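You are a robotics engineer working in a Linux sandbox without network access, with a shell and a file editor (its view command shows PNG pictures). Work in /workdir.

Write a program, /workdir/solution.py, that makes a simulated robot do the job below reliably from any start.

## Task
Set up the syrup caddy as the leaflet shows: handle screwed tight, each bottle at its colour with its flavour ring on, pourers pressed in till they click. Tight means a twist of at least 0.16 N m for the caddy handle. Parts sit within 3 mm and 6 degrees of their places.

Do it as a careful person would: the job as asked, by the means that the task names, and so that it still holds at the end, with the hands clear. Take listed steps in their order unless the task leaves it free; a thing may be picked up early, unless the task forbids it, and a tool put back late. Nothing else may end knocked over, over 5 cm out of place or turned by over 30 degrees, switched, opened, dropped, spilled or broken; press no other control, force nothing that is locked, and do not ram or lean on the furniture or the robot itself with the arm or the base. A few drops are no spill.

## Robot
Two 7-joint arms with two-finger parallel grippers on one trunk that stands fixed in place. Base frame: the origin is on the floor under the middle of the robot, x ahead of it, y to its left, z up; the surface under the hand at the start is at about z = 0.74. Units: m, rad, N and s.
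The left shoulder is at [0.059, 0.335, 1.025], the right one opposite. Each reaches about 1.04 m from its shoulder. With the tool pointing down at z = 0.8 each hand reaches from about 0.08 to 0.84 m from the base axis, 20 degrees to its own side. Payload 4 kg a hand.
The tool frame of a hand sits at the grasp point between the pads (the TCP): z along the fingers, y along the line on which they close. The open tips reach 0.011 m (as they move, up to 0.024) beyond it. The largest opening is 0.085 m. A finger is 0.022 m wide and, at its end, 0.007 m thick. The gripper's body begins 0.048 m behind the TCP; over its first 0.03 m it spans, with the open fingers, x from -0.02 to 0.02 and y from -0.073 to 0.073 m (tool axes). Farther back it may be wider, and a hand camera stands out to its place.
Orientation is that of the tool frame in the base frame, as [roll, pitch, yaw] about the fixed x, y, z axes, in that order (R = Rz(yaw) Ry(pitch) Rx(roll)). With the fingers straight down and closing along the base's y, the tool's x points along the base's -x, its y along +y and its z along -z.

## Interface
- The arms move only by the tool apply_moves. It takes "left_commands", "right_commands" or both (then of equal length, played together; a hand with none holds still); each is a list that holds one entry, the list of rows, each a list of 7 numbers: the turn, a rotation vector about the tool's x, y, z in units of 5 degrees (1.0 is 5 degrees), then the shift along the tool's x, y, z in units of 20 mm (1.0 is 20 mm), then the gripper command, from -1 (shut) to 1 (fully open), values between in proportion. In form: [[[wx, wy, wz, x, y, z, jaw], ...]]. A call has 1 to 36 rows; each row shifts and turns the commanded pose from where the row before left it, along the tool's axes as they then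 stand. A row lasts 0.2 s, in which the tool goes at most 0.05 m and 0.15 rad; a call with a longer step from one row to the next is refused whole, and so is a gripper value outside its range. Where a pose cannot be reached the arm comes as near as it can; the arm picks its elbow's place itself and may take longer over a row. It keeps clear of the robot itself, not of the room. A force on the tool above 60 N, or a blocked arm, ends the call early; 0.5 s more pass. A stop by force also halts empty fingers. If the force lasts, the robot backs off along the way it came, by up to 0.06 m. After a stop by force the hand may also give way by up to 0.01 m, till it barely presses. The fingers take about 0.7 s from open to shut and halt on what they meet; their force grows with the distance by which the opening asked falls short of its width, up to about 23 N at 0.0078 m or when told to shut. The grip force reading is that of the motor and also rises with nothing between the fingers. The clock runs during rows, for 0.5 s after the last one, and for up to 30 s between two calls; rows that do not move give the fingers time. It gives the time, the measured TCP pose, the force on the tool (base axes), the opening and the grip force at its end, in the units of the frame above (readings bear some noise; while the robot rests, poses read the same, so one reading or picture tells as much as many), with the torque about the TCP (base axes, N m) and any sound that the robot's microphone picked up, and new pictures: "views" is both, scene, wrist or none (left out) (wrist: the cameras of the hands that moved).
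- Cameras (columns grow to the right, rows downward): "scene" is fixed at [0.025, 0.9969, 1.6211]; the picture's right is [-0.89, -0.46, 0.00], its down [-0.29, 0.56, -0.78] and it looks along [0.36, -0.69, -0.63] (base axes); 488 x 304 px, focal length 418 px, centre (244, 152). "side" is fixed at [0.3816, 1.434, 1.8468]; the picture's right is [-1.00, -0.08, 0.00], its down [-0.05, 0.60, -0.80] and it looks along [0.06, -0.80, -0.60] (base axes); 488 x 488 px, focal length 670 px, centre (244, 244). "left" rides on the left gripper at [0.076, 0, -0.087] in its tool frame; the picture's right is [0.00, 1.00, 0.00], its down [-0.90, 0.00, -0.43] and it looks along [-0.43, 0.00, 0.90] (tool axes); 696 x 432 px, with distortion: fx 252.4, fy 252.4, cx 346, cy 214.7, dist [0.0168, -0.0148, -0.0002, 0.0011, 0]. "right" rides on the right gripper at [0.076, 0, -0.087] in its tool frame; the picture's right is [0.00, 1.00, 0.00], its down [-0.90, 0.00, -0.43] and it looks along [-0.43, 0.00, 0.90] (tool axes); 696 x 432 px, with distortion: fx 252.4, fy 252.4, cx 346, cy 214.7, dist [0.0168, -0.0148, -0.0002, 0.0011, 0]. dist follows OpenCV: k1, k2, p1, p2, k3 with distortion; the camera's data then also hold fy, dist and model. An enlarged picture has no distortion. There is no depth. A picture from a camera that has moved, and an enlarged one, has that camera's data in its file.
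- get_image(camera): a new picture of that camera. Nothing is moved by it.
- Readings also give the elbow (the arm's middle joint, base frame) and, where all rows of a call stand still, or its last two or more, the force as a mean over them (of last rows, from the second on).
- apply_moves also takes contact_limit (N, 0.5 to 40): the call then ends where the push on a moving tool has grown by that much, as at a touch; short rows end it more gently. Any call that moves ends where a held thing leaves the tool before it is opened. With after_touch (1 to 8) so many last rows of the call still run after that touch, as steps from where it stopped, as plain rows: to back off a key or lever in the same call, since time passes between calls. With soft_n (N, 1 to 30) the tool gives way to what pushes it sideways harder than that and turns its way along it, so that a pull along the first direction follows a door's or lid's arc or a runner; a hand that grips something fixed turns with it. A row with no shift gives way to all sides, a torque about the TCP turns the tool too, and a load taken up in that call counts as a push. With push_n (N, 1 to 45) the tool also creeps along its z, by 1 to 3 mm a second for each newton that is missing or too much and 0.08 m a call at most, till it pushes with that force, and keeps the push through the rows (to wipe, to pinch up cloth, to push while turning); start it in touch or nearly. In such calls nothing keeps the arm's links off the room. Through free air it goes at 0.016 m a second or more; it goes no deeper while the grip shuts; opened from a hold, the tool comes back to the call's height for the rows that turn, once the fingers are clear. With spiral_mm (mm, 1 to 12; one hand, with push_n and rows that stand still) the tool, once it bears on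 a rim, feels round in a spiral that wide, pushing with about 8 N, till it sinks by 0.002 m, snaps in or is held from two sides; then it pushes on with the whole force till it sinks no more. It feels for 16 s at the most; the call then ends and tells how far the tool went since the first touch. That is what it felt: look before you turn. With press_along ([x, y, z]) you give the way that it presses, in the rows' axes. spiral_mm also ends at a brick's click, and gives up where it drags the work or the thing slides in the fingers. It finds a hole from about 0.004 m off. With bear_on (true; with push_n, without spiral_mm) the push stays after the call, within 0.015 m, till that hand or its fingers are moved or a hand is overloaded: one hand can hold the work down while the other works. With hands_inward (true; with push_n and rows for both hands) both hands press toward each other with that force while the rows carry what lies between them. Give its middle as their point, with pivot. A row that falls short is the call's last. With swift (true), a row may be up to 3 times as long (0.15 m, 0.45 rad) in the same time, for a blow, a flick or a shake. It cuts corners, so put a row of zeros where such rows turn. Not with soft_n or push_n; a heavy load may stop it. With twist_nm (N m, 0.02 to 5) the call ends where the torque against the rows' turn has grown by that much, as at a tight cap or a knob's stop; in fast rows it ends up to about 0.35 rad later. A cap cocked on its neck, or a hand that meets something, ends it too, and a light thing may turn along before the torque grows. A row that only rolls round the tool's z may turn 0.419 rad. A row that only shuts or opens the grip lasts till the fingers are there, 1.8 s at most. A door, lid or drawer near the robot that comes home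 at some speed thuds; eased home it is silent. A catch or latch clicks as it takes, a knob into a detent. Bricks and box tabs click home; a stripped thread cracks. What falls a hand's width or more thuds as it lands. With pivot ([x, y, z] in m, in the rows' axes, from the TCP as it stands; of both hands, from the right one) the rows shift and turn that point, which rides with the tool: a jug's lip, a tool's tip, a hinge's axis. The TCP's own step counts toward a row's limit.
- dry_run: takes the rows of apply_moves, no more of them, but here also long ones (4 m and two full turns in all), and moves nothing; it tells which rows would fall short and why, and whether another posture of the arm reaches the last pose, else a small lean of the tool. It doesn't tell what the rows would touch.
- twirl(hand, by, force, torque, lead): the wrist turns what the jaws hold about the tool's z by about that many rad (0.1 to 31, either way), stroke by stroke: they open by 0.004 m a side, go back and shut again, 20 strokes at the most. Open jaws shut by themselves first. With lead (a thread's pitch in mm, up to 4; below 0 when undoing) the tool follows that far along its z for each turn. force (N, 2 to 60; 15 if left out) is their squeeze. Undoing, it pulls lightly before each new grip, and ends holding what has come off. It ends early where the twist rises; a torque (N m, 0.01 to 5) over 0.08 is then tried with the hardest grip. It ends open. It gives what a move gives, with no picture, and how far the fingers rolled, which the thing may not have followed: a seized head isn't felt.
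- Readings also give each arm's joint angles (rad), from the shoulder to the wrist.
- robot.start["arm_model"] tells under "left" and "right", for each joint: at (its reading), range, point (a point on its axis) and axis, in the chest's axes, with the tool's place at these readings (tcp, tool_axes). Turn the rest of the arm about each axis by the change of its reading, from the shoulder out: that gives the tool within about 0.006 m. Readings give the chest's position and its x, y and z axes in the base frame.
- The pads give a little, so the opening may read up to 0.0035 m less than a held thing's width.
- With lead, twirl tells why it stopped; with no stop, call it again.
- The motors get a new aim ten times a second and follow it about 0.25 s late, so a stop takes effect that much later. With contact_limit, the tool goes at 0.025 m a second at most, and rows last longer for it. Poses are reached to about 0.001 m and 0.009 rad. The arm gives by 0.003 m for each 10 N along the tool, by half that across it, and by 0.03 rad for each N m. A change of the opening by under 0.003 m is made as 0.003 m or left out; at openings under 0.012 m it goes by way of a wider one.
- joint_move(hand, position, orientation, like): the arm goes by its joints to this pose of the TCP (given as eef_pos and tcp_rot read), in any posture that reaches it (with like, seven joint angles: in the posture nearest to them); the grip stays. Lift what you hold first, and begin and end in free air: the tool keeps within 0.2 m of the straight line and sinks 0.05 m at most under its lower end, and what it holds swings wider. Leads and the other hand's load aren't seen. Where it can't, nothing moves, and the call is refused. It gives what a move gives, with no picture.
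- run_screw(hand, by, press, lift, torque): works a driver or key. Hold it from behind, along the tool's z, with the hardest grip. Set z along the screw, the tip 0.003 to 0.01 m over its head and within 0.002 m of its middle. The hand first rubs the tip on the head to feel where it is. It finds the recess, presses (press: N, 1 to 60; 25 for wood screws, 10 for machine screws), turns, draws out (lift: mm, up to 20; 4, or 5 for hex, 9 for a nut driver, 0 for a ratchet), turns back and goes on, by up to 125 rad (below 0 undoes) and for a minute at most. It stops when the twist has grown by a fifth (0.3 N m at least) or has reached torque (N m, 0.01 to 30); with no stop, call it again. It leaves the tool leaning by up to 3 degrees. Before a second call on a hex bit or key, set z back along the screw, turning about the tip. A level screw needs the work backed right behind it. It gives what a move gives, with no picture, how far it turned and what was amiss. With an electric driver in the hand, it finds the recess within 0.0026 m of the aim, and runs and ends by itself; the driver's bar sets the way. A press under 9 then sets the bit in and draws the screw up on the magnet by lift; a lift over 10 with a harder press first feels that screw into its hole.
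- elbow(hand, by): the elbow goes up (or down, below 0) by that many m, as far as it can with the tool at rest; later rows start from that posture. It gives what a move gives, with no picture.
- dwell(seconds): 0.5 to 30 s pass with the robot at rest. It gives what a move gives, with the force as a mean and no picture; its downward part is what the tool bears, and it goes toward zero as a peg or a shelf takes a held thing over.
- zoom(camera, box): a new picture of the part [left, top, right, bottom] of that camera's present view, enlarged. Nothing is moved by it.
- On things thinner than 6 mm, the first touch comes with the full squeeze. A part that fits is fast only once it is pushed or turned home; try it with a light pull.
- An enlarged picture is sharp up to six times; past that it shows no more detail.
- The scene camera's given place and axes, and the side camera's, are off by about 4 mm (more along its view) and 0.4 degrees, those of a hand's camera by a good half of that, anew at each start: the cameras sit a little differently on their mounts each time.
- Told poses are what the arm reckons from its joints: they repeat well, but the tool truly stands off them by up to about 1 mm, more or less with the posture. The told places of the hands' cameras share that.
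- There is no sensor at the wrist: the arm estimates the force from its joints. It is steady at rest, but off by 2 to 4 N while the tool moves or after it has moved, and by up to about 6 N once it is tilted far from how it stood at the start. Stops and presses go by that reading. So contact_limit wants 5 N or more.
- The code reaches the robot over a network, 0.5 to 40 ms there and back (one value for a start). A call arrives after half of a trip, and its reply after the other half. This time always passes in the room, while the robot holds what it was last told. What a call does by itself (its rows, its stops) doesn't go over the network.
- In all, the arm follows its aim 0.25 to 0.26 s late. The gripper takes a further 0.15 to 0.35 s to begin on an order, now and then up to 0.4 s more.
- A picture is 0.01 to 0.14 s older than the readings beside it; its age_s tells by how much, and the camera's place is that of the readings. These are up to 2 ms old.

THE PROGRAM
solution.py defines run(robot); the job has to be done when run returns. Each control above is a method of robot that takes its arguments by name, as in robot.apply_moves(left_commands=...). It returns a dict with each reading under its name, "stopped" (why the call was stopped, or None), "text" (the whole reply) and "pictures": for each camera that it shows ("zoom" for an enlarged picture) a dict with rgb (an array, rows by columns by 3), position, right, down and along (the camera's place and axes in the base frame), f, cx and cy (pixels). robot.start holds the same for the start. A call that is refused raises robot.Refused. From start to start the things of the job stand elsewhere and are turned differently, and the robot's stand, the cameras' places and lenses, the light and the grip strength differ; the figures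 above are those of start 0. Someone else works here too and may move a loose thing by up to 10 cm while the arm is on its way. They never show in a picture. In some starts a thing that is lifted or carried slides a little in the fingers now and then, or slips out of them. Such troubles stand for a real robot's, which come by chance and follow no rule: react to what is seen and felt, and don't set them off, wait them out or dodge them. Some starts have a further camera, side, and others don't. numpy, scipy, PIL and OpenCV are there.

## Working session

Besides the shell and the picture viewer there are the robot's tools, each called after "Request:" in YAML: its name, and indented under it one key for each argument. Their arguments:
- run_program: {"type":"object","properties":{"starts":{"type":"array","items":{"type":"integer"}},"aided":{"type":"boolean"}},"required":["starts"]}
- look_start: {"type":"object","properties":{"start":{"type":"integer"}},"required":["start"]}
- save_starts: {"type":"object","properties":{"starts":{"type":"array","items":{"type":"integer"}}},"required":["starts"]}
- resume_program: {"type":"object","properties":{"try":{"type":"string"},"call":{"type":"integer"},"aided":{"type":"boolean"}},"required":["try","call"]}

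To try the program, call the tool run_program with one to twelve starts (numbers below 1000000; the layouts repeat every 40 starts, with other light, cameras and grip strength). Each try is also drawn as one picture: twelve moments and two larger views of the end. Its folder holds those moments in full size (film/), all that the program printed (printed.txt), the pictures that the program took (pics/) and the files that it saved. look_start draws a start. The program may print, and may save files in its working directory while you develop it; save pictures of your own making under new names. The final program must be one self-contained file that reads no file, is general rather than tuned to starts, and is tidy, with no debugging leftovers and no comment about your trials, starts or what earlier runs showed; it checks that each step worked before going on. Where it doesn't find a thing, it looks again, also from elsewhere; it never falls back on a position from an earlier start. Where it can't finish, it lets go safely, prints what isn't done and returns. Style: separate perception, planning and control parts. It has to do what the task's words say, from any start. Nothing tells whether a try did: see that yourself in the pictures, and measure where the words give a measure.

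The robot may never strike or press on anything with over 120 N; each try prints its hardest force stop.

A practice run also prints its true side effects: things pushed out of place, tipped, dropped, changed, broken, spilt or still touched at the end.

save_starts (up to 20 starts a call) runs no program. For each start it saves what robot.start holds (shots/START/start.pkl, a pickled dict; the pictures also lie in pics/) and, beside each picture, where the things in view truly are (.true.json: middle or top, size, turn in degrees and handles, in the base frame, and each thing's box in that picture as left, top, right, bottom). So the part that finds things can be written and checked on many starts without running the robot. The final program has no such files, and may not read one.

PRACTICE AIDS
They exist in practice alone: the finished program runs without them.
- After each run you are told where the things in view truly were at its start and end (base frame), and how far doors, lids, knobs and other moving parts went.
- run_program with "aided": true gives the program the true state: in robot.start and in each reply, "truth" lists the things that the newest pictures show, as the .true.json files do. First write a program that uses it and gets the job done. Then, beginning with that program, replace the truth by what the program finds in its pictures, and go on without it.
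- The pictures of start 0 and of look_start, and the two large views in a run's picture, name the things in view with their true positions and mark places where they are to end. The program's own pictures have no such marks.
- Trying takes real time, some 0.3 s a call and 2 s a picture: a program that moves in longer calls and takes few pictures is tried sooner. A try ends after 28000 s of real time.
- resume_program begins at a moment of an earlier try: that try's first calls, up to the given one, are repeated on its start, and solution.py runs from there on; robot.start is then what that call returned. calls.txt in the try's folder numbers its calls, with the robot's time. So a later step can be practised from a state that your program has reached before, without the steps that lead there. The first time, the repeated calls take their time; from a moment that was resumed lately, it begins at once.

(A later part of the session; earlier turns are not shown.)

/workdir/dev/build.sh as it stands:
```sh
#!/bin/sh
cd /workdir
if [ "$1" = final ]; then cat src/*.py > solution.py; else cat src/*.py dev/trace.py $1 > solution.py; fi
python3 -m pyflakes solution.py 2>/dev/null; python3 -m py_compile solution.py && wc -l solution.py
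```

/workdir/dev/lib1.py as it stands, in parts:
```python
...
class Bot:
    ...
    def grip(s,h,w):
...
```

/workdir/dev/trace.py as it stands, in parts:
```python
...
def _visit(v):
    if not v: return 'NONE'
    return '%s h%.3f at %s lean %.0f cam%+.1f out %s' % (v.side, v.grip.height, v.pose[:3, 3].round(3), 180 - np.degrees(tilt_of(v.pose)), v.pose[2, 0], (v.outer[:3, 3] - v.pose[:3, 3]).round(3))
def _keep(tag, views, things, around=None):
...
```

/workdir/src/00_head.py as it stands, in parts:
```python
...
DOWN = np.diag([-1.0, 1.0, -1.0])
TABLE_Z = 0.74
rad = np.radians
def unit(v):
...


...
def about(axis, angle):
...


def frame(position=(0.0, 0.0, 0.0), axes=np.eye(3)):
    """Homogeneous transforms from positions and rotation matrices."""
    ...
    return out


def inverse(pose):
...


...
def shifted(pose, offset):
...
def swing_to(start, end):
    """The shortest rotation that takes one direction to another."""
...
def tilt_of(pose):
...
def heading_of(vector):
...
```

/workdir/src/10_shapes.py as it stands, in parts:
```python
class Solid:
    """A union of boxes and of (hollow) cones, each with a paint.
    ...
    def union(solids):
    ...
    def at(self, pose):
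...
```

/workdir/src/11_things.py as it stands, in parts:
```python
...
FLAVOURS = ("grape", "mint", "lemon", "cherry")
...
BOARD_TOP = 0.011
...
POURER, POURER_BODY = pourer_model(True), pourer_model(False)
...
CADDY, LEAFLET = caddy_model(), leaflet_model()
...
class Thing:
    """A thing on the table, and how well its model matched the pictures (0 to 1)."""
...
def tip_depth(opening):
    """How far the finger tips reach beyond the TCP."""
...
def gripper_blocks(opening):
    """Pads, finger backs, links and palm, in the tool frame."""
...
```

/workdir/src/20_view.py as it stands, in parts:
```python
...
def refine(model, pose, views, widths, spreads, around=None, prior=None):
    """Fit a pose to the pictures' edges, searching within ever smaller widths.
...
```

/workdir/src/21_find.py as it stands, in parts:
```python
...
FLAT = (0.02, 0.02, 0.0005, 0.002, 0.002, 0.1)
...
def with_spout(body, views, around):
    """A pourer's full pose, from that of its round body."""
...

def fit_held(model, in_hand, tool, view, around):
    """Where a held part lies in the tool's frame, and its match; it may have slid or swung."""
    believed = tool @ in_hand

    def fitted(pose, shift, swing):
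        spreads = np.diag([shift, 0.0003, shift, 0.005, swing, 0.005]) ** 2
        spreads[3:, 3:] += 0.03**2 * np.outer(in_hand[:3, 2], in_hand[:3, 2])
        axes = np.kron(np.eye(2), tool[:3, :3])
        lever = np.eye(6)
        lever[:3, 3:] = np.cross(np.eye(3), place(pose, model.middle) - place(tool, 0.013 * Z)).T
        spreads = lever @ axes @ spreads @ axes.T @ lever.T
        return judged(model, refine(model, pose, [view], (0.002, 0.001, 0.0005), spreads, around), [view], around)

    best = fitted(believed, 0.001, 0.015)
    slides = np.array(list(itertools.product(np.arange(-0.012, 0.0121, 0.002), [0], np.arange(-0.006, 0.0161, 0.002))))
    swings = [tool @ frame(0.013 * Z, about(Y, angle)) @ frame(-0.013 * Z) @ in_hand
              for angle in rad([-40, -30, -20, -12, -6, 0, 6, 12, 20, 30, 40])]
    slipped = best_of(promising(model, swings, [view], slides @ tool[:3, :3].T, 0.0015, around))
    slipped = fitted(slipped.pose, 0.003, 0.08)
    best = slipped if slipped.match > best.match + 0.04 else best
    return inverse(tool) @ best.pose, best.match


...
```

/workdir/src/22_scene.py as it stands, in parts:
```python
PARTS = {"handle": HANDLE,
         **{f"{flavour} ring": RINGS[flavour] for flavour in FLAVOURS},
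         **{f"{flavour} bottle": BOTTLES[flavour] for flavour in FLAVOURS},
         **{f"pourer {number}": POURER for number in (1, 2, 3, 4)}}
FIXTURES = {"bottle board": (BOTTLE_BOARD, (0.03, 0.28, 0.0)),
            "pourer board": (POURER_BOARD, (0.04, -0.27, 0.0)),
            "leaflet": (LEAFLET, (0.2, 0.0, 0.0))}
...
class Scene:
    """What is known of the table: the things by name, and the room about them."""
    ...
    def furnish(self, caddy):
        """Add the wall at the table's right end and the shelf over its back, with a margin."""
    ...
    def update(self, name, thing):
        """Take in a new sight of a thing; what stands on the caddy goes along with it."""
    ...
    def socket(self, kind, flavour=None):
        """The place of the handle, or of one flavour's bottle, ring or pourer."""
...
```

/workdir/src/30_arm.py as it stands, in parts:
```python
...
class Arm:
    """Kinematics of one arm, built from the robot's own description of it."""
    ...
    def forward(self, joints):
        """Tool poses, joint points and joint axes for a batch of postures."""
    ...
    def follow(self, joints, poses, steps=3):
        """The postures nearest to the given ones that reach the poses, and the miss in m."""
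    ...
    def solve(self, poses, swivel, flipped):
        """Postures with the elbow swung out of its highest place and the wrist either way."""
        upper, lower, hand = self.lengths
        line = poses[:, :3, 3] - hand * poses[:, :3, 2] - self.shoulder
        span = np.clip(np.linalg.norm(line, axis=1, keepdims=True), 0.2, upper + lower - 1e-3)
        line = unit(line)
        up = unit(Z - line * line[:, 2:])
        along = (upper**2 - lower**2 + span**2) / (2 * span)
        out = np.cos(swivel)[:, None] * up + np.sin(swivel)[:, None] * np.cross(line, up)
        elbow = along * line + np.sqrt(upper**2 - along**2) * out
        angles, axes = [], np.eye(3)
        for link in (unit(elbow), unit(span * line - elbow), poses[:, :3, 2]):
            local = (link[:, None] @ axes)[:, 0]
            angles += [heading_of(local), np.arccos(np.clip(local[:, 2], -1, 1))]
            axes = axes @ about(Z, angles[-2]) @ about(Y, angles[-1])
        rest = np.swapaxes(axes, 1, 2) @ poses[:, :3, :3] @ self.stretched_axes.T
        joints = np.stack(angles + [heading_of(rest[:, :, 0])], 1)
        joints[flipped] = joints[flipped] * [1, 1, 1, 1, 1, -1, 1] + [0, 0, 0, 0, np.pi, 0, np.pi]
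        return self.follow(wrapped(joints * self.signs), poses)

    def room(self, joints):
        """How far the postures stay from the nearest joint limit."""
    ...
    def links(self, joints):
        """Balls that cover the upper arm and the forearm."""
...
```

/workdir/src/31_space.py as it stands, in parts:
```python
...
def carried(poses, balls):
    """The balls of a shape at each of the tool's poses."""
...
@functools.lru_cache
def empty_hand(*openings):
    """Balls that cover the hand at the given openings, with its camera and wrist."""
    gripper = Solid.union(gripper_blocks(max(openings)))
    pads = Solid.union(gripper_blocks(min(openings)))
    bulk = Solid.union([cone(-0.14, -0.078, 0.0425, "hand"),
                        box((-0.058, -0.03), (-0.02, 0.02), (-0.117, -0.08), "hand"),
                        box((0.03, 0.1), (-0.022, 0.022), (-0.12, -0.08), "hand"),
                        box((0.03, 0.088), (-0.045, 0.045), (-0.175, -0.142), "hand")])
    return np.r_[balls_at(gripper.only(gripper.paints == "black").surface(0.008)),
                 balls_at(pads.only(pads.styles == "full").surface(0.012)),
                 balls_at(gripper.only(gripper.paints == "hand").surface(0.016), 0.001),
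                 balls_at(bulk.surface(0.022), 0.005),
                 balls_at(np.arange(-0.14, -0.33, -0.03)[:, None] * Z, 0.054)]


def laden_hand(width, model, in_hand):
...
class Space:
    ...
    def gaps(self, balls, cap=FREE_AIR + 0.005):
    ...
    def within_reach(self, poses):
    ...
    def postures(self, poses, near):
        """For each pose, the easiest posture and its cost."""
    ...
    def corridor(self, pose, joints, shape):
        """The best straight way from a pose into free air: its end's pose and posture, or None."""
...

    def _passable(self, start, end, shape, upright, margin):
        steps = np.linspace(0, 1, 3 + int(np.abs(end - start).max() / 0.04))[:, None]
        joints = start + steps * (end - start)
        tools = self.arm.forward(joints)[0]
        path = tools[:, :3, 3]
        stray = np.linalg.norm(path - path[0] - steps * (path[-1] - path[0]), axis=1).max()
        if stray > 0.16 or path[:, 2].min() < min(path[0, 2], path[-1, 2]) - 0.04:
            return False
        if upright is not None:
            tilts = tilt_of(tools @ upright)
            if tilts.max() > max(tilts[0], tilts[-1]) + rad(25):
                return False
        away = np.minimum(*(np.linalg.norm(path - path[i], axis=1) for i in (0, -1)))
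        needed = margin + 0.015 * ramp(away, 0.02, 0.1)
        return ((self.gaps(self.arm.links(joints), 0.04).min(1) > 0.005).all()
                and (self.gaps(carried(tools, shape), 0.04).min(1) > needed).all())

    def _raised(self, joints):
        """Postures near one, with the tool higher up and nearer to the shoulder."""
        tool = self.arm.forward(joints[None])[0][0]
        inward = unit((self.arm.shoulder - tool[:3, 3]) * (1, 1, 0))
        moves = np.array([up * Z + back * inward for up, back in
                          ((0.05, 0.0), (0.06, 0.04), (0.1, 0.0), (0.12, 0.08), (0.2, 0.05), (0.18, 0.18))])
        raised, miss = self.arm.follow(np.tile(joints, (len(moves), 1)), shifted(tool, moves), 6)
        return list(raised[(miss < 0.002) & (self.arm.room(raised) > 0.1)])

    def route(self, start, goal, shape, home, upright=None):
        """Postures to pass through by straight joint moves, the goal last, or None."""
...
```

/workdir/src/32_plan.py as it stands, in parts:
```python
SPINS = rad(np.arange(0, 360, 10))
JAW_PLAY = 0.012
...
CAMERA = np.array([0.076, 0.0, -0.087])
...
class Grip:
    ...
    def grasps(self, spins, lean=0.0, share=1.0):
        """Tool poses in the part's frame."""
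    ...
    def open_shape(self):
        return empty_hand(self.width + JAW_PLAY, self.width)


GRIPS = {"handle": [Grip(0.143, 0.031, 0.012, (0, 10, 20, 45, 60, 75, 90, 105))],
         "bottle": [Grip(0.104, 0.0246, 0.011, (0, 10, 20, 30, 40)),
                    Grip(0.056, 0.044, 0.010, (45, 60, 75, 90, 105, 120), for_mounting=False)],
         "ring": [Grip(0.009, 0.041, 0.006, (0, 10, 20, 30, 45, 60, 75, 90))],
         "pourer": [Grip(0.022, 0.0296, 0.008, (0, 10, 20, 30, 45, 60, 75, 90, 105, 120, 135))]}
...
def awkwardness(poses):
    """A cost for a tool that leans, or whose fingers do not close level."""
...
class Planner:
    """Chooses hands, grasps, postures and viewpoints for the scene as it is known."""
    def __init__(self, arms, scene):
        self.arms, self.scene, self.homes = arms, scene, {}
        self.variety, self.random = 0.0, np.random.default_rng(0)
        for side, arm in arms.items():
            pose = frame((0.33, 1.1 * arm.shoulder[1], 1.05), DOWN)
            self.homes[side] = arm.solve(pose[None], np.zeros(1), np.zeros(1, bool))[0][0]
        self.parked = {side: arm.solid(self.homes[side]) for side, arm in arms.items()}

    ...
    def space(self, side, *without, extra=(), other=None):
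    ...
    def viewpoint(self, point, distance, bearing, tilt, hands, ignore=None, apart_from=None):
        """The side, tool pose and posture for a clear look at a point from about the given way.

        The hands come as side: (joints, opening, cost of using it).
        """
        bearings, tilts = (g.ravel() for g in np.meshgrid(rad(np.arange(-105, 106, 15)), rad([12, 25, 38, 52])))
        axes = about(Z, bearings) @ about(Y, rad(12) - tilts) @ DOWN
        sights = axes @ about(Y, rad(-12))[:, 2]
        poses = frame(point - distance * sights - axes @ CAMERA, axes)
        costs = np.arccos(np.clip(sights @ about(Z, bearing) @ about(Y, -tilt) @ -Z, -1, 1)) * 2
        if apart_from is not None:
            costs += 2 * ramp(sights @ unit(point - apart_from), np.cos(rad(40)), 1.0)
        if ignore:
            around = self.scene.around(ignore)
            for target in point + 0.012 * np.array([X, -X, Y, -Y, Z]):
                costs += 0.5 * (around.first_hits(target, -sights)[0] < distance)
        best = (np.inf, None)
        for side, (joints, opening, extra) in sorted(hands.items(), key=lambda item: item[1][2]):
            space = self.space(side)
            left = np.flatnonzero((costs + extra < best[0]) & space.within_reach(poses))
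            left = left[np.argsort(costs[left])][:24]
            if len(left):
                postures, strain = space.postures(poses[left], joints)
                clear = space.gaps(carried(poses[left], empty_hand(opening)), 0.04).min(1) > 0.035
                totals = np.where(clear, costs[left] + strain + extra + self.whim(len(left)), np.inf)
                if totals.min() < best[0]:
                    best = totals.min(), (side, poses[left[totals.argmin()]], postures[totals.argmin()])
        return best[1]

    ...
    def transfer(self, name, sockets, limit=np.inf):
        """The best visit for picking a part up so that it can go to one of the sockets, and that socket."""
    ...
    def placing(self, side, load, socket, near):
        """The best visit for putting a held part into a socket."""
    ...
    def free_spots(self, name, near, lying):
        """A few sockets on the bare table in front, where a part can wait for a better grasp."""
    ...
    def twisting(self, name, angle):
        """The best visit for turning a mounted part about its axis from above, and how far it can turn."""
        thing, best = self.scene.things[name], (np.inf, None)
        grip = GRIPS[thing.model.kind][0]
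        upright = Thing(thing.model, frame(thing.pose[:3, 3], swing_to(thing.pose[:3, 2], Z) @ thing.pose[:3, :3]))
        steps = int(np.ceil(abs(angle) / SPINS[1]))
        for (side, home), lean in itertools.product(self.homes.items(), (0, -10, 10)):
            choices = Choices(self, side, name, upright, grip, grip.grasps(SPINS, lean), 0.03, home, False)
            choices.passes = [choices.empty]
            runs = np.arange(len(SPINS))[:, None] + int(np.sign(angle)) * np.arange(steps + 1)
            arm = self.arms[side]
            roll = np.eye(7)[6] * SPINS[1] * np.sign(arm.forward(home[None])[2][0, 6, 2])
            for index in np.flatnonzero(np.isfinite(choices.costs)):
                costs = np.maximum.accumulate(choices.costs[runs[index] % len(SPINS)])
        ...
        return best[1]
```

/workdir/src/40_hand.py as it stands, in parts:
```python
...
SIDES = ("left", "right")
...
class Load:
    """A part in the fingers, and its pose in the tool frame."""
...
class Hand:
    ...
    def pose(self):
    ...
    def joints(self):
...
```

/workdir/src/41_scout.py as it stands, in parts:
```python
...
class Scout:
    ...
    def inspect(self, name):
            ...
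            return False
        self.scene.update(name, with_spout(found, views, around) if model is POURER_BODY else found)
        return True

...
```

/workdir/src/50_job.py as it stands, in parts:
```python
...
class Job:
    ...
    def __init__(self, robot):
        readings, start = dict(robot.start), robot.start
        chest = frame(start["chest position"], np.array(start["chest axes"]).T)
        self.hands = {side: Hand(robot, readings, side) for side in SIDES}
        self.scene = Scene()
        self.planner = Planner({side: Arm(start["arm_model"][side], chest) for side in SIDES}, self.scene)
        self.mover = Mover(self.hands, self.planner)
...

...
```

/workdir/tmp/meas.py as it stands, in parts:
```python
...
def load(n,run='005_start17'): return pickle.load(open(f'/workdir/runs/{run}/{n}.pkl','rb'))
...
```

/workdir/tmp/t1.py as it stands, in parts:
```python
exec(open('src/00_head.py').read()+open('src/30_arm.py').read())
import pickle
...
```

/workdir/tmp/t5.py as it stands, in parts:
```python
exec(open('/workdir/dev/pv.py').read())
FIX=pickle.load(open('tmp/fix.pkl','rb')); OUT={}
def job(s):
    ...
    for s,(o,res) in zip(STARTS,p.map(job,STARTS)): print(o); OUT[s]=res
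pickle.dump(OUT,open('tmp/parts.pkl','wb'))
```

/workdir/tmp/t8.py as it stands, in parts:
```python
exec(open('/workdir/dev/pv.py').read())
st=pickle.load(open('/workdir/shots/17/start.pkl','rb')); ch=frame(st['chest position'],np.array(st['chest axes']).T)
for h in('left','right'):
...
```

```bash
cd /workdir; cat > tmp/t9.py <<'E'
exec(open('/workdir/dev/pv.py').read())
FIX=pickle.load(open('tmp/fix.pkl','rb')); P=pickle.load(open('tmp/parts.pkl','rb'))
st=pickle.load(open('/workdir/shots/17/start.pkl','rb')); ch=frame(st['chest position'],np.array(st['chest axes']).T)
def vs(v): return 'NONE' if not v else '%s lean %.0f cam%+.1f out %s'%(v.side[0],180-np.degrees(tilt_of(v.pose)),v.pose[2,0],(v.outer[:3,3]-v.pose[:3,3]).round(2))
for s in map(int,sys.argv[1:]):
    sc=Scene(); sc.furnish(Thing(CADDY,FIX[s][0]))
    for (n,(m,_)),p in zip(FIXTURES.items(),FIX[s][1:]): sc.things[n]=Thing(m,p)
    k=0
    for n,p in P[s]:
        if n=='pourer': k+=1; n='pourer %d'%k
        else: n=n.replace('caddy ','').replace('syrup ','').replace('flavour ','')
        sc.things[n]=Thing(PARTS[n],p)
    pl=Planner({h:Arm(st['arm_model'][h],ch) for h in SIDES},sc); print(s,sc.origin,pl.homes)
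    order=[FLAVOURS[c] for c in (1,2,0,3)]
    for kind,i in [('handle',0)]+[(k,i) for k in('bottle','ring','pourer') for i in range(4)]:
        f=order[i]; n='handle' if kind=='handle' else 'pourer %d'%(i+1) if kind=='pourer' else f+' '+kind
        for _ in range(3):
            th=sc.things[n]; t=time.time(); so=sc.socket(kind,f); plan=pl.transfer(n,[so])
            for lying in (True,) if kind in('handle','pourer') else (False,True):
                plan=plan or pl.transfer(n,pl.free_spots(n,th.middle,lying))
            if not plan: print(n,'NO PLAN',th.middle,np.degrees(tilt_of(th.pose)),'%.1fs'%(time.time()-t)); sc.things[n]=Thing(th.model,so.pose); break
            v,so=plan; t1=time.time()-t
            r0=pl.space(v.side).route(pl.homes[v.side],v.joints,v.grip.open_shape,pl.homes[v.side])
            del sc.things[n]; ld=Load(n,th.model,v.grip,inverse(v.pose)@th.pose); v2=pl.placing(v.side,ld,so,v.joints)
            sh=laden_hand(v.grip.width,th.model,ld.in_hand); sp=pl.space(v.side); inner=shifted(v.pose,v.rise*Z)
            c=sp.corridor(inner,pl.arms[v.side].follow(v.joints[None],inner[None])[0][0],sh)
            r=v2 and sp.route(c[1],v2.joints,sh,pl.homes[v.side],ld.in_hand if kind=='bottle' else None)
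            new=Thing(th.model,v2.pose@ld.in_hand if v2 else so.pose); sc.things[n]=new
            o='%-13s t%.0f %s -> %s %s legs %s %s %.1f %.1fs'%(n,np.degrees(tilt_of(th.pose)),vs(v),so.host or so.pose[:3,3].round(2),vs(v2),r0 is not None and len(r0),r is not None and len(r),t1,time.time()-t)
            if kind in('pourer','handle') and so.host:
                a=-heading_of(new.pose[:3,0])*(kind=='pourer')
                if abs(a)>0.05 or kind=='handle': t=time.time(); tw=pl.twisting(n,a); o+=' twist %.0f: %s %.1fs'%(np.degrees(a),tw and (vs(tw[0]),round(np.degrees(tw[1]))),time.time()-t)
            print(o)
            if so.host: break
E
export OMP_NUM_THREADS=1 OPENBLAS_NUM_THREADS=1; timeout 550 python3 tmp/t9.py 42 68
```

```text
42 [0.5365 0.1009 0.7397] {'left': array([ 2.983 ,  0.0735, -3.0921,  1.9176,  0.0036,  1.2973, -2.9342]), 'right': array([ 2.9826,  0.0739, -3.0917,  1.9179,  0.0037,  1.2976, -2.9342])}
handle        t0 l lean 75 cam+1.0 out [0.   0.   0.05] -> caddy l lean 75 cam+1.0 out [0.   0.   0.05] legs False 2 1.3 1.5s twist 0: None 0.1s
mint bottle   t91 l lean 51 cam+0.8 out [0.   0.   0.05] -> caddy l lean 40 cam-0.6 out [0.   0.02 0.06] legs False 2 0.3 0.6s
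lemon bottle  t0 l lean 40 cam+0.6 out [0.   0.   0.05] -> caddy l lean 40 cam+0.6 out [-0.02 -0.02  0.06] legs False 2 0.8 1.3s
grape bottle  t90 r lean 50 cam+0.8 out [0.   0.   0.05] -> caddy r lean 40 cam-0.6 out [0.01 0.01 0.06] legs False 4 0.6 2.2s
cherry bottle NO PLAN [0.3947 0.2777 0.76  ] 90.34242727089003 2.3s
mint ring     t17 l lean 28 cam-0.5 out [0.   0.   0.04] -> mint bottle l lean 45 cam-0.7 out [0.   0.02 0.08] legs False 2 1.5 1.7s
lemon ring NO PLAN [ 0.5533 -0.0852  0.7584] 4.6995737213783215 6.7s
grape ring NO PLAN [ 0.5044 -0.1403  0.7589] 1.4901621362505733 5.2s
cherry ring NO PLAN [ 0.5061 -0.1944  0.7598] 0.6676652474936245 4.7s
pourer 1 NO PLAN [ 0.744  -0.2022  0.7517] 90.22293432436201 0.8s
pourer 2 NO PLAN [ 0.6307 -0.0823  0.7721] 1.1035778362331192 3.8s
pourer 3 NO PLAN [ 0.7184 -0.2288  0.7598] 0.5325472589956213 2.5s
pourer 4 NO PLAN [ 0.6829 -0.3229  0.7621] 0.2733964552172671 2.4s
68 [0.638  0.1013 0.7398] {'left': array([ 2.983 ,  0.0735, -3.0921,  1.9176,  0.0036,  1.2973, -2.9342]), 'right': array([ 2.9826,  0.0739, -3.0917,  1.9179,  0.0037,  1.2976, -2.9342])}
handle        t0 r lean 75 cam-1.0 out [0.   0.   0.05] -> caddy r lean 75 cam-1.0 out [0.   0.   0.05] legs False 2 1.2 1.4s twist 0: None 0.1s
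mint bottle   t0 l lean 40 cam-0.6 out [0.   0.   0.05] -> caddy l lean 40 cam-0.6 out [0.02 0.02 0.06] legs False 2 0.8 1.0s
lemon bottle  t0 l lean 40 cam+0.6 out [0.   0.   0.05] -> caddy l lean 40 cam+0.6 out [ 0.   -0.02  0.06] legs False 3 0.6 1.3s
grape bottle  t0 l lean 40 cam-0.6 out [0.   0.   0.05] -> caddy l lean 40 cam-0.6 out [0.01 0.01 0.06] legs False 1 0.8 0.9s
cherry bottle t0 r lean 40 cam-0.6 out [0.   0.   0.05] -> caddy r lean 40 cam-0.6 out [-0.01 -0.01  0.06] legs False 2 1.0 1.4s
mint ring NO PLAN [ 0.6399 -0.3064  0.7478] 7.6326994235321095 3.6s
lemon ring NO PLAN [ 0.6642 -0.068   0.7582] 1.653877637790036 5.2s
grape ring NO PLAN [ 0.5401 -0.148   0.7464] 1.193240372761241 4.2s
cherry ring NO PLAN [ 0.6041 -0.1941  0.7579] 0.4110887385299533 3.8s
pourer 1 NO PLAN [ 0.8067 -0.0739  0.7533] 91.08763264537713 0.8s
pourer 2 NO PLAN [ 0.8234 -0.1643  0.7525] 90.01133938805543 0.5s
pourer 3 NO PLAN [ 0.7312 -0.14    0.7732] 1.0007868458644102 2.3s
pourer 4 NO PLAN [ 0.7662 -0.2541  0.7722] 0.21520480225554317 1.9s
```

```bash
cd /workdir; python3 - <<'E'
p='src/30_arm.py'; s=open(p).read()
s=s.replace("""        joints[flipped] = joints""","""        back = np.abs(joints[:, 0]) > rad(115)
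        joints[back] = joints[back] * [1, -1, 1, 1, 1, 1, 1] + [np.pi, 0, np.pi, 0, 0, 0, 0]
        joints[flipped] = joints""")
open(p,'w').write(s)
E
cat > tmp/t10.py <<'E'
src=open('/workdir/tmp/t9.py').read().split("    order=")[0]
exec(src)
th=sc.things['lemon ring']; g=GRIPS['ring'][0]; G=g.grasps(SPINS); poses=th.pose@G
sp=pl.space('right','lemon ring',extra=[(th.solid,0.004)])
print(awkwardness(poses)[:6],sp.within_reach(poses)[:6]); print(sp.gaps(carried(poses,g.open_shape))[:3])
print(sp.postures(poses[::6],pl.homes['right']))
q,m=sp.arm.solve(poses[::6],np.zeros(6),np.zeros(6,bool)); print(q,m,sp.arm.room(q),sp.gaps(sp.arm.links(q),0.04))
E
export OMP_NUM_THREADS=1 OPENBLAS_NUM_THREADS=1; python3 tmp/t10.py 68
```

```text
68 [0.638  0.1013 0.7398] {'left': array([-0.1233, -0.0723,  0.0025,  1.9165,  0.0002,  1.2974, -3.0154]), 'right': array([-0.1237, -0.0729,  0.0028,  1.9167,  0.0001,  1.2976, -3.0154])}
[0.0498 0.0403 0.0303 0.0325 0.0424 0.0518] [ True  True  True  True  True  True]
[[ 0.0131  0.025   0.025   0.025   0.0045  0.025   0.0025  0.025   0.025   0.025   0.025   0.025   0.025   0.025   0.025   0.025   0.025   0.025   0.025   0.025   0.025  -0.    ]
 [ 0.0132  0.025   0.025   0.025   0.0041  0.025   0.0026  0.025   0.025   0.025   0.025   0.025   0.025   0.025   0.025   0.025   0.025   0.025   0.025   0.025   0.025  -0.    ]
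 [ 0.0133  0.025   0.025   0.025   0.0043  0.025   0.0028  0.025   0.025   0.025   0.025   0.025   0.025   0.025   0.025   0.025   0.025   0.025   0.0211  0.025   0.025  -0.    ]]
(array([[ 0.2912,  1.0912, -0.2952,  0.9633,  0.2949,  1.0936,  2.583 ],
       [ 0.4063,  1.0675, -0.0001,  0.9713, -0.0006,  1.0738, -2.4975],
       [ 0.4064,  1.0676, -0.0001,  0.971 , -0.0006,  1.0739, -1.4504],
       [ 0.4064,  1.0676, -0.    ,  0.9712, -0.0006,  1.0738, -0.4032],
       [ 0.4064,  1.0674, -0.0001,  0.9715, -0.0006,  1.0736,  0.6439],
       [ 0.4064,  1.0673, -0.0001,  0.9717, -0.0006,  1.0735,  1.6912]]), array([0.7318, 0.1369, 0.1878, 0.3135, 0.4391, 0.5648]))
[[ 0.4063  1.0674 -0.0001  0.9716 -0.0006  1.0736  2.7385]
 [ 0.4063  1.0675 -0.0001  0.9713 -0.0006  1.0738 -2.4975]
 [ 0.4064  1.0676 -0.0001  0.971  -0.0006  1.0739 -1.4504]
 [ 0.4064  1.0676 -0.      0.9712 -0.0006  1.0738 -0.4032]
 [ 0.4064  1.0674 -0.0001  0.9715 -0.0006  1.0736  0.6439]
 [ 0.4064  1.0673 -0.0001  0.9717 -0.0006  1.0735  1.6912]] [0. 0. 0. 0. 0. 0.] [0.3158 0.5568 0.9361 0.9363 0.9366 0.9368] [[0.04 0.04 0.04 0.04 0.04 0.04 0.04 0.04 0.04 0.04 0.04 0.04 0.04 0.04 0.04 0.04 0.04 0.04 0.04 0.04 0.04 0.04]
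 [0.04 0.04 0.04 0.04 0.04 0.04 0.04 0.04 0.04 0.04 0.04 0.04 0.04 0.04 0.04 0.04 0.04 0.04 0.04 0.04 0.04 0.04]
 [0.04 0.04 0.04 0.04 0.04 0.04 0.04 0.04 0.04 0.04 0.04 0.04 0.04 0.04 0.04 0.04 0.04 0.04 0.04 0.04 0.04 0.04]
 [0.04 0.04 0.04 0.04 0.04 0.04 0.04 0.04 0.04 0.04 0.04 0.04 0.04 0.04 0.04 0.04 0.04 0.04 0.04 0.04 0.04 0.04]
 [0.04 0.04 0.04 0.04 0.04 0.04 0.04 0.04 0.04 0.04 0.04 0.04 0.04 0.04 0.04 0.04 0.04 0.04 0.04 0.04 0.04 0.04]
 [0.04 0.04 0.04 0.04 0.04 0.04 0.04 0.04 0.04 0.04 0.04 0.04 0.04 0.04 0.04 0.04 0.04 0.04 0.04 0.04 0.04 0.04]]
```

```bash
cd /workdir; python3 - <<'E'
p='src/31_space.py'; s=open(p).read()
s=s.replace('''def empty_hand(*openings):
    """Balls that cover the hand at the given openings, with its camera and wrist."""
    gripper = Solid.union(gripper_blocks(max(openings)))
    pads = Solid.union(gripper_blocks(min(openings)))
''','''def empty_hand(opening, closing=0.0):
    """Balls that cover the hand, its camera and wrist, and what the tips gain in closing by so much."""
    gripper = Solid.union(gripper_blocks(opening))
    pads = gripper.at(frame((tip_depth(opening - closing) - tip_depth(opening)) * Z))
''')
open(p,'w').write(s)
p='src/32_plan.py'; s=open(p).read()
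s=s.replace("empty_hand(self.width + JAW_PLAY, self.width)","empty_hand(self.width + JAW_PLAY, JAW_PLAY)")
s=s.replace("""            pose = frame((0.33, 1.1 * arm.shoulder[1], 1.05), DOWN)
            self.homes[side] = arm.solve(pose[None], np.zeros(1), np.zeros(1, bool))[0][0]
""","""            pose = frame((0.37, 1.15 * arm.shoulder[1], 1.05), DOWN)
            self.homes[side] = np.r_[arm.solve(pose[None], np.zeros(1), np.zeros(1, bool))[0][0, :6], 1.5]
""")
s=s.replace("""        bearings, tilts = (g.ravel() for g in np.meshgrid(rad(np.arange(-105, 106, 15)), rad([12, 25, 38, 52])))
        axes = about(Z, bearings) @ about(Y, rad(12) - tilts) @ DOWN
        sights = axes @ about(Y, rad(-12))[:, 2]
        poses = frame(point - distance * sights - axes @ CAMERA, axes)
        costs = np.arccos(np.clip(sights @ about(Z, bearing) @ about(Y, -tilt) @ -Z, -1, 1)) * 2
""","""        grid = np.meshgrid(np.arange(-105, 106, 15), [12, 25, 38, 52], [-60, -30, 0, 30, 60])
        bearings, tilts, rolls = (rad(values.ravel()) for values in grid)
        axes = about(Z, bearings) @ about(Y, -tilts) @ about(Z, rolls) @ about(Y, rad(12)) @ DOWN
        sights = axes @ about(Y, rad(-12))[:, 2]
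        poses = frame(point - distance * sights - axes @ CAMERA, axes)
        wanted = about(Z, bearing) @ about(Y, -tilt) @ -Z
        costs = 2 * np.arccos(np.clip(sights @ wanted, -1, 1)) + 0.3 * np.abs(rolls)
""").replace("[:24]","[:48]")
open(p,'w').write(s)
E
export OMP_NUM_THREADS=1 OPENBLAS_NUM_THREADS=1; (timeout 550 python3 tmp/t9.py 42 > tmp/a.txt & timeout 550 python3 tmp/t9.py 68 > tmp/b.txt; wait); cat tmp/a.txt tmp/b.txt
```

```text
42 [0.5365 0.1009 0.7397] {'left': array([-0.1603,  0.0281,  0.0018,  1.8193, -0.0001,  1.2943,  1.5   ]), 'right': array([-0.1607,  0.0274,  0.0022,  1.8195, -0.0002,  1.2944,  1.5   ])}
handle        t0 l lean 0 cam-0.0 out [0.   0.   0.05] -> caddy l lean 0 cam+0.0 out [0.   0.   0.05] legs 1 2 0.1 0.2s twist 0: ('l lean 0 cam-0.0 out [0.   0.   0.06]', 0) 0.4s
mint bottle   t91 l lean 51 cam+0.8 out [0.   0.   0.05] -> caddy l lean 40 cam-0.6 out [0.   0.02 0.06] legs 1 2 0.3 0.5s
lemon bottle  t0 l lean 0 cam-0.0 out [0.   0.   0.05] -> caddy l lean 0 cam+0.0 out [-0.02 -0.02  0.06] legs 1 5 0.1 0.6s
grape bottle  t90 r lean 50 cam+0.8 out [0.   0.   0.06] -> caddy r lean 40 cam-0.6 out [0.01 0.01 0.06] legs 1 4 0.1 1.3s
cherry bottle t90 r lean 53 cam+0.7 out [0.   0.   0.05] -> caddy r lean 40 cam-0.6 out [-0.01 -0.01  0.06] legs 2 3 0.3 1.4s
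mint ring     t17 r lean 17 cam+0.3 out [0.   0.   0.04] -> mint bottle r lean 0 cam-0.0 out [0.   0.02 0.08] legs 1 3 0.4 0.7s
lemon ring    t5 l lean 5 cam+0.1 out [0.   0.   0.04] -> lemon bottle l lean 0 cam+0.0 out [ 0.   -0.02  0.07] legs 2 2 0.3 0.6s
grape ring    t1 l lean 1 cam-0.0 out [0.   0.   0.04] -> grape bottle l lean 0 cam-0.0 out [0.   0.   0.06] legs 2 2 0.1 0.4s
cherry ring   t1 r lean 1 cam+0.0 out [0.   0.   0.04] -> cherry bottle r lean 0 cam+0.0 out [0.   0.   0.06] legs 1 2 0.2 0.2s
pourer 1      t90 r lean 0 cam-0.0 out [0.   0.   0.05] -> [ 0.4  -0.02  0.75] r lean 1 cam-0.0 out [0.   0.   0.02] legs False 3 0.5 1.1s
pourer 1      t90 l lean 30 cam-0.5 out [0.   0.   0.05] -> mint bottle l lean 60 cam+0.9 out [0.01 0.01 0.06] legs 2 2 2.0 2.3s twist 100: ('l lean 10 cam+0.2 out [-0.02  0.02  0.08]', 60) 0.4s
pourer 2      t1 r lean 1 cam+0.0 out [0.   0.   0.08] -> lemon bottle r lean 0 cam-0.0 out [-0.01 -0.01  0.06] legs 2 2 0.2 0.3s
pourer 3      t1 r lean 9 cam+0.2 out [0.   0.   0.08] -> grape bottle r lean 10 cam+0.2 out [0.   0.   0.04] legs False False 0.1 0.7s
pourer 4      t0 r lean 0 cam-0.0 out [0.   0.   0.08] -> cherry bottle r lean 0 cam+0.0 out [0.   0.   0.04] legs False 1 0.1 0.4s
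68 [0.638  0.1013 0.7398] {'left': array([-0.1603,  0.0281,  0.0018,  1.8193, -0.0001,  1.2943,  1.5   ]), 'right': array([-0.1607,  0.0274,  0.0022,  1.8195, -0.0002,  1.2944,  1.5   ])}
handle        t0 l lean 0 cam-0.0 out [0.   0.   0.05] -> caddy l lean 0 cam+0.0 out [0.   0.   0.05] legs 1 3 0.1 0.3s twist 0: ('l lean 0 cam+0.0 out [0.   0.   0.06]', 0) 0.3s
mint bottle   t0 l lean 0 cam+0.0 out [0.   0.   0.05] -> caddy l lean 0 cam-0.0 out [0.   0.02 0.06] legs 1 2 0.1 0.3s
lemon bottle  t0 l lean 0 cam-0.0 out [0.   0.   0.05] -> caddy l lean 0 cam-0.0 out [ 0.   -0.02  0.06] legs False False 0.1 0.5s
grape bottle  t0 l lean 0 cam-0.0 out [0.   0.   0.05] -> caddy l lean 0 cam+0.0 out [0.01 0.01 0.06] legs False 1 0.1 0.4s
cherry bottle t0 l lean 0 cam+0.0 out [0.   0.   0.05] -> caddy l lean 0 cam-0.0 out [-0.01 -0.01  0.06] legs 1 2 0.1 0.5s
mint ring     t8 l lean 28 cam+0.5 out [0.   0.   0.04] -> mint bottle l lean 20 cam+0.3 out [0.   0.02 0.07] legs 2 2 1.0 1.1s
lemon ring    t2 l lean 2 cam-0.0 out [-0.   -0.    0.05] -> lemon bottle l lean 0 cam-0.0 out [ 0.   -0.02  0.07] legs 2 2 0.5 0.7s
grape ring    t1 l lean 1 cam-0.0 out [0.   0.   0.04] -> grape bottle l lean 0 cam-0.0 out [0.   0.   0.06] legs 2 2 0.2 0.4s
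cherry ring   t0 r lean 0 cam+0.0 out [0.   0.   0.04] -> cherry bottle r lean 0 cam+0.0 out [0.   0.   0.06] legs 1 2 0.1 0.2s
pourer 1      t91 r lean 14 cam+0.2 out [0.   0.   0.04] -> [0.49 0.13 0.75] r lean 15 cam+0.3 out [0.   0.   0.02] legs 1 2 0.2 0.8s
pourer 1      t90 l lean 30 cam+0.5 out [0.   0.   0.05] -> mint bottle l lean 60 cam-0.9 out [0.01 0.01 0.06] legs 2 2 1.8 2.0s twist 80: ('l lean 10 cam+0.2 out [0.03 0.03 0.04]', 80) 0.3s
pourer 2      t90 r lean 15 cam+0.3 out [0.   0.   0.04] -> [0.49 0.1  0.75] r lean 15 cam+0.3 out [0.   0.   0.02] legs 1 2 0.2 0.7s
pourer 2      t90 r lean 30 cam-0.5 out [0.   0.   0.05] -> lemon bottle r lean 60 cam+0.9 out [-0.01 -0.01  0.06] legs 1 2 1.7 1.8s twist -100: ('l lean 10 cam-0.2 out [0.   0.   0.07]', -50) 0.2s
pourer 3      t1 r lean 20 cam+0.3 out [0.   0.   0.08] -> grape bottle r lean 20 cam+0.3 out [0.   0.   0.05] legs 1 3 0.4 0.6s
pourer 4      t0 r lean 0 cam+0.0 out [0.   0.   0.08] -> cherry bottle r lean 0 cam+0.0 out [0.   0.   0.04] legs False 1 0.1 0.3s/workdir/src/32_plan.py:51: RuntimeWarning: invalid value encountered in arcsin
  lean, skew = np.pi - tilt_of(poses), np.abs(np.arcsin(poses[:, 2, 1]))
```

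```bash
cd /workdir; python3 - <<'E'
p='src/31_space.py'; s=open(p).read()
i=s.index("    def _raised(self")
s=s[:i]+'''    def _detours(self, joints):
        """Postures near one, with the tool higher up or nearer to the shoulder."""
        tool = self.arm.forward(joints[None])[0][0]
        inward = unit((self.arm.shoulder - tool[:3, 3]) * (1, 1, 0))
        moves = np.array([up * Z + back * way for up, back, way in (
            (0.04, 0.0, X), (0.09, 0.0, X), (0.05, 0.04, inward), (0.12, 0.08, inward), (0.2, 0.1, inward),
            (0.02, 0.1, -X), (0.06, 0.2, -X), (0.02, 0.18, inward), (0.15, 0.2, inward))])
        moved, miss = self.arm.follow(np.tile(joints, (len(moves), 1)), shifted(tool, moves), 6)
        return list(moved[(miss < 0.002) & (self.arm.room(moved) > 0.1)])

    def route(self, start, goal, shape, home, upright=None):
        """Postures to pass through by straight joint moves, the goal last, or None."""
        middle = (start + goal) / 2
        nodes = [start, goal, middle, home, np.r_[home[:6], start[6]], np.r_[home[:6], goal[6]]]
        nodes = np.array(nodes + [posture for base in (start, goal, middle, home) for posture in self._detours(base)])
        room = self.gaps(carried(self.arm.forward(nodes)[0], shape), 0.04).min(1)
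        margin = min(0.014, room[:2].min() - 0.003)
        for extra in (0.012, 0.0):
            useful = (room > margin + extra) | (np.arange(len(nodes)) < 2)
            path = shortest_path(nodes[useful], lambda a, b: self._passable(a, b, shape, upright, margin, extra))
            if path is not None:
                return path
        return None


def shortest_path(nodes, passable):
    """The nodes that lead from the first to the second; links are only tested when they are wanted."""
    steps = np.abs(nodes[:, None] - nodes)
    lengths, checked = steps.max(-1) + 0.1 * steps.sum(-1) + 0.4, set()
    while True:
        distances, before = dijkstra(lengths, indices=0, return_predecessors=True)
        if np.isinf(distances[1]):
            return None
        path = [1]
        while path[0] != 0:
            path.insert(0, before[path[0]])
        for link in zip(path, path[1:]):
            if link not in checked and not passable(*nodes[list(link)]):
                lengths[link] = lengths[link[::-1]] = np.inf
                break
            checked.add(link)
        else:
            return nodes[path[1:]]
'''
s=s.replace("def _passable(self, start, end, shape, upright, margin):","def _passable(self, start, end, shape, upright, margin, extra):").replace("margin + 0.015 * ramp","margin + extra * ramp")
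open(p,'w').write(s)
p='src/32_plan.py'; s=open(p).read()
s=s.replace("np.abs(np.arcsin(poses[:, 2, 1]))","np.abs(np.pi / 2 - np.arccos(np.clip(poses[:, 2, 1], -1, 1)))")
s=s.replace("""        for (side, home), lean in itertools.product(self.homes.items(), (0, -10, 10)):""","""        for (side, home), lean in itertools.product(self.homes.items(), (0, -10, 10) if angle else (0,)):""")
open(p,'w').write(s)
p='src/21_find.py'; s=open(p).read()
s=s.replace('''def fit_held(''','''def levelled(thing, views, around):
    """A part that stands nearly straight on the table or a board, made to stand exactly so."""
    levels = TABLE_Z + np.array([0.0, BOARD_TOP])
    level = levels[np.abs(levels - thing.pose[2, 3]).argmin()]
    if tilt_of(thing.pose) > rad(5) or abs(level - thing.pose[2, 3]) > 0.004:
        return thing
    axes = swing_to(thing.pose[:3, 2], Z) @ thing.pose[:3, :3]
    pose = frame(np.r_[thing.middle[:2], level], axes)
    return Thing(thing.model, refine(thing.model, pose, views, (0.0015, 0.0007), FLAT, around), thing.match)


def fit_held(''')
open(p,'w').write(s)
p='src/41_scout.py'; s=open(p).read()
s=s.replace("""        self.scene.update(name, with_spout(found, views, around) if model is POURER_BODY else found)
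""","""        found = with_spout(found, views, around) if model is POURER_BODY else found
        self.scene.update(name, levelled(found, views, around))
""")
open(p,'w').write(s)
E
export OMP_NUM_THREADS=1 OPENBLAS_NUM_THREADS=1; (timeout 550 python3 tmp/t9.py 42 48 49 > tmp/a.txt & timeout 550 python3 tmp/t9.py 68 51 69 > tmp/b.txt; wait); cat tmp/a.txt tmp/b.txt | grep -E "False|NO PLAN|NONE|None|^[0-9]| [3-9]\.[0-9]s" | cut -c1-190; dev/build.sh
```

```text
42 [0.5365 0.1009 0.7397] {'left': array([-0.1603,  0.0281,  0.0018,  1.8193, -0.0001,  1.2943,  1.5   ]), 'right': array([-0.1607,  0.0274,  0.0022,  1.8195, -0.0002,  1.2944,  1.5   ])}
48 [0.6372 0.0501 0.7406] {'left': array([-0.1603,  0.0281,  0.0018,  1.8193, -0.0001,  1.2943,  1.5   ]), 'right': array([-0.1607,  0.0274,  0.0022,  1.8195, -0.0002,  1.2944,  1.5   ])}
mint bottle NO PLAN [ 0.8646 -0.0717  0.8001] 91.3960065684473 0.5s
49 [0.536  0.0495 0.7381] {'left': array([-0.1603,  0.0281,  0.0018,  1.8193, -0.0001,  1.2943,  1.5   ]), 'right': array([-0.1607,  0.0274,  0.0022,  1.8195, -0.0002,  1.2944,  1.5   ])}
68 [0.638  0.1013 0.7398] {'left': array([-0.1603,  0.0281,  0.0018,  1.8193, -0.0001,  1.2943,  1.5   ]), 'right': array([-0.1607,  0.0274,  0.0022,  1.8195, -0.0002,  1.2944,  1.5   ])}
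51 [ 0.5864 -0.0501  0.7396] {'left': array([-0.1603,  0.0281,  0.0018,  1.8193, -0.0001,  1.2943,  1.5   ]), 'right': array([-0.1607,  0.0274,  0.0022,  1.8195, -0.0002,  1.2944,  1.5   ])}
pourer 2      t97 r lean 21 cam+0.1 out [0.   0.   0.05] -> lemon bottle r lean 90 cam-1.0 out [-0.01 -0.01  0.06] legs False 3 0.2 0.7s twist -110: ('r lean 10 cam+0.2 out [0.   0.   0.07]'
69 [0.5379 0.1014 0.7392] {'left': array([-0.1603,  0.0281,  0.0018,  1.8193, -0.0001,  1.2943,  1.5   ]), 'right': array([-0.1607,  0.0274,  0.0022,  1.8195, -0.0002,  1.2944,  1.5   ])}
2046 solution.py
```

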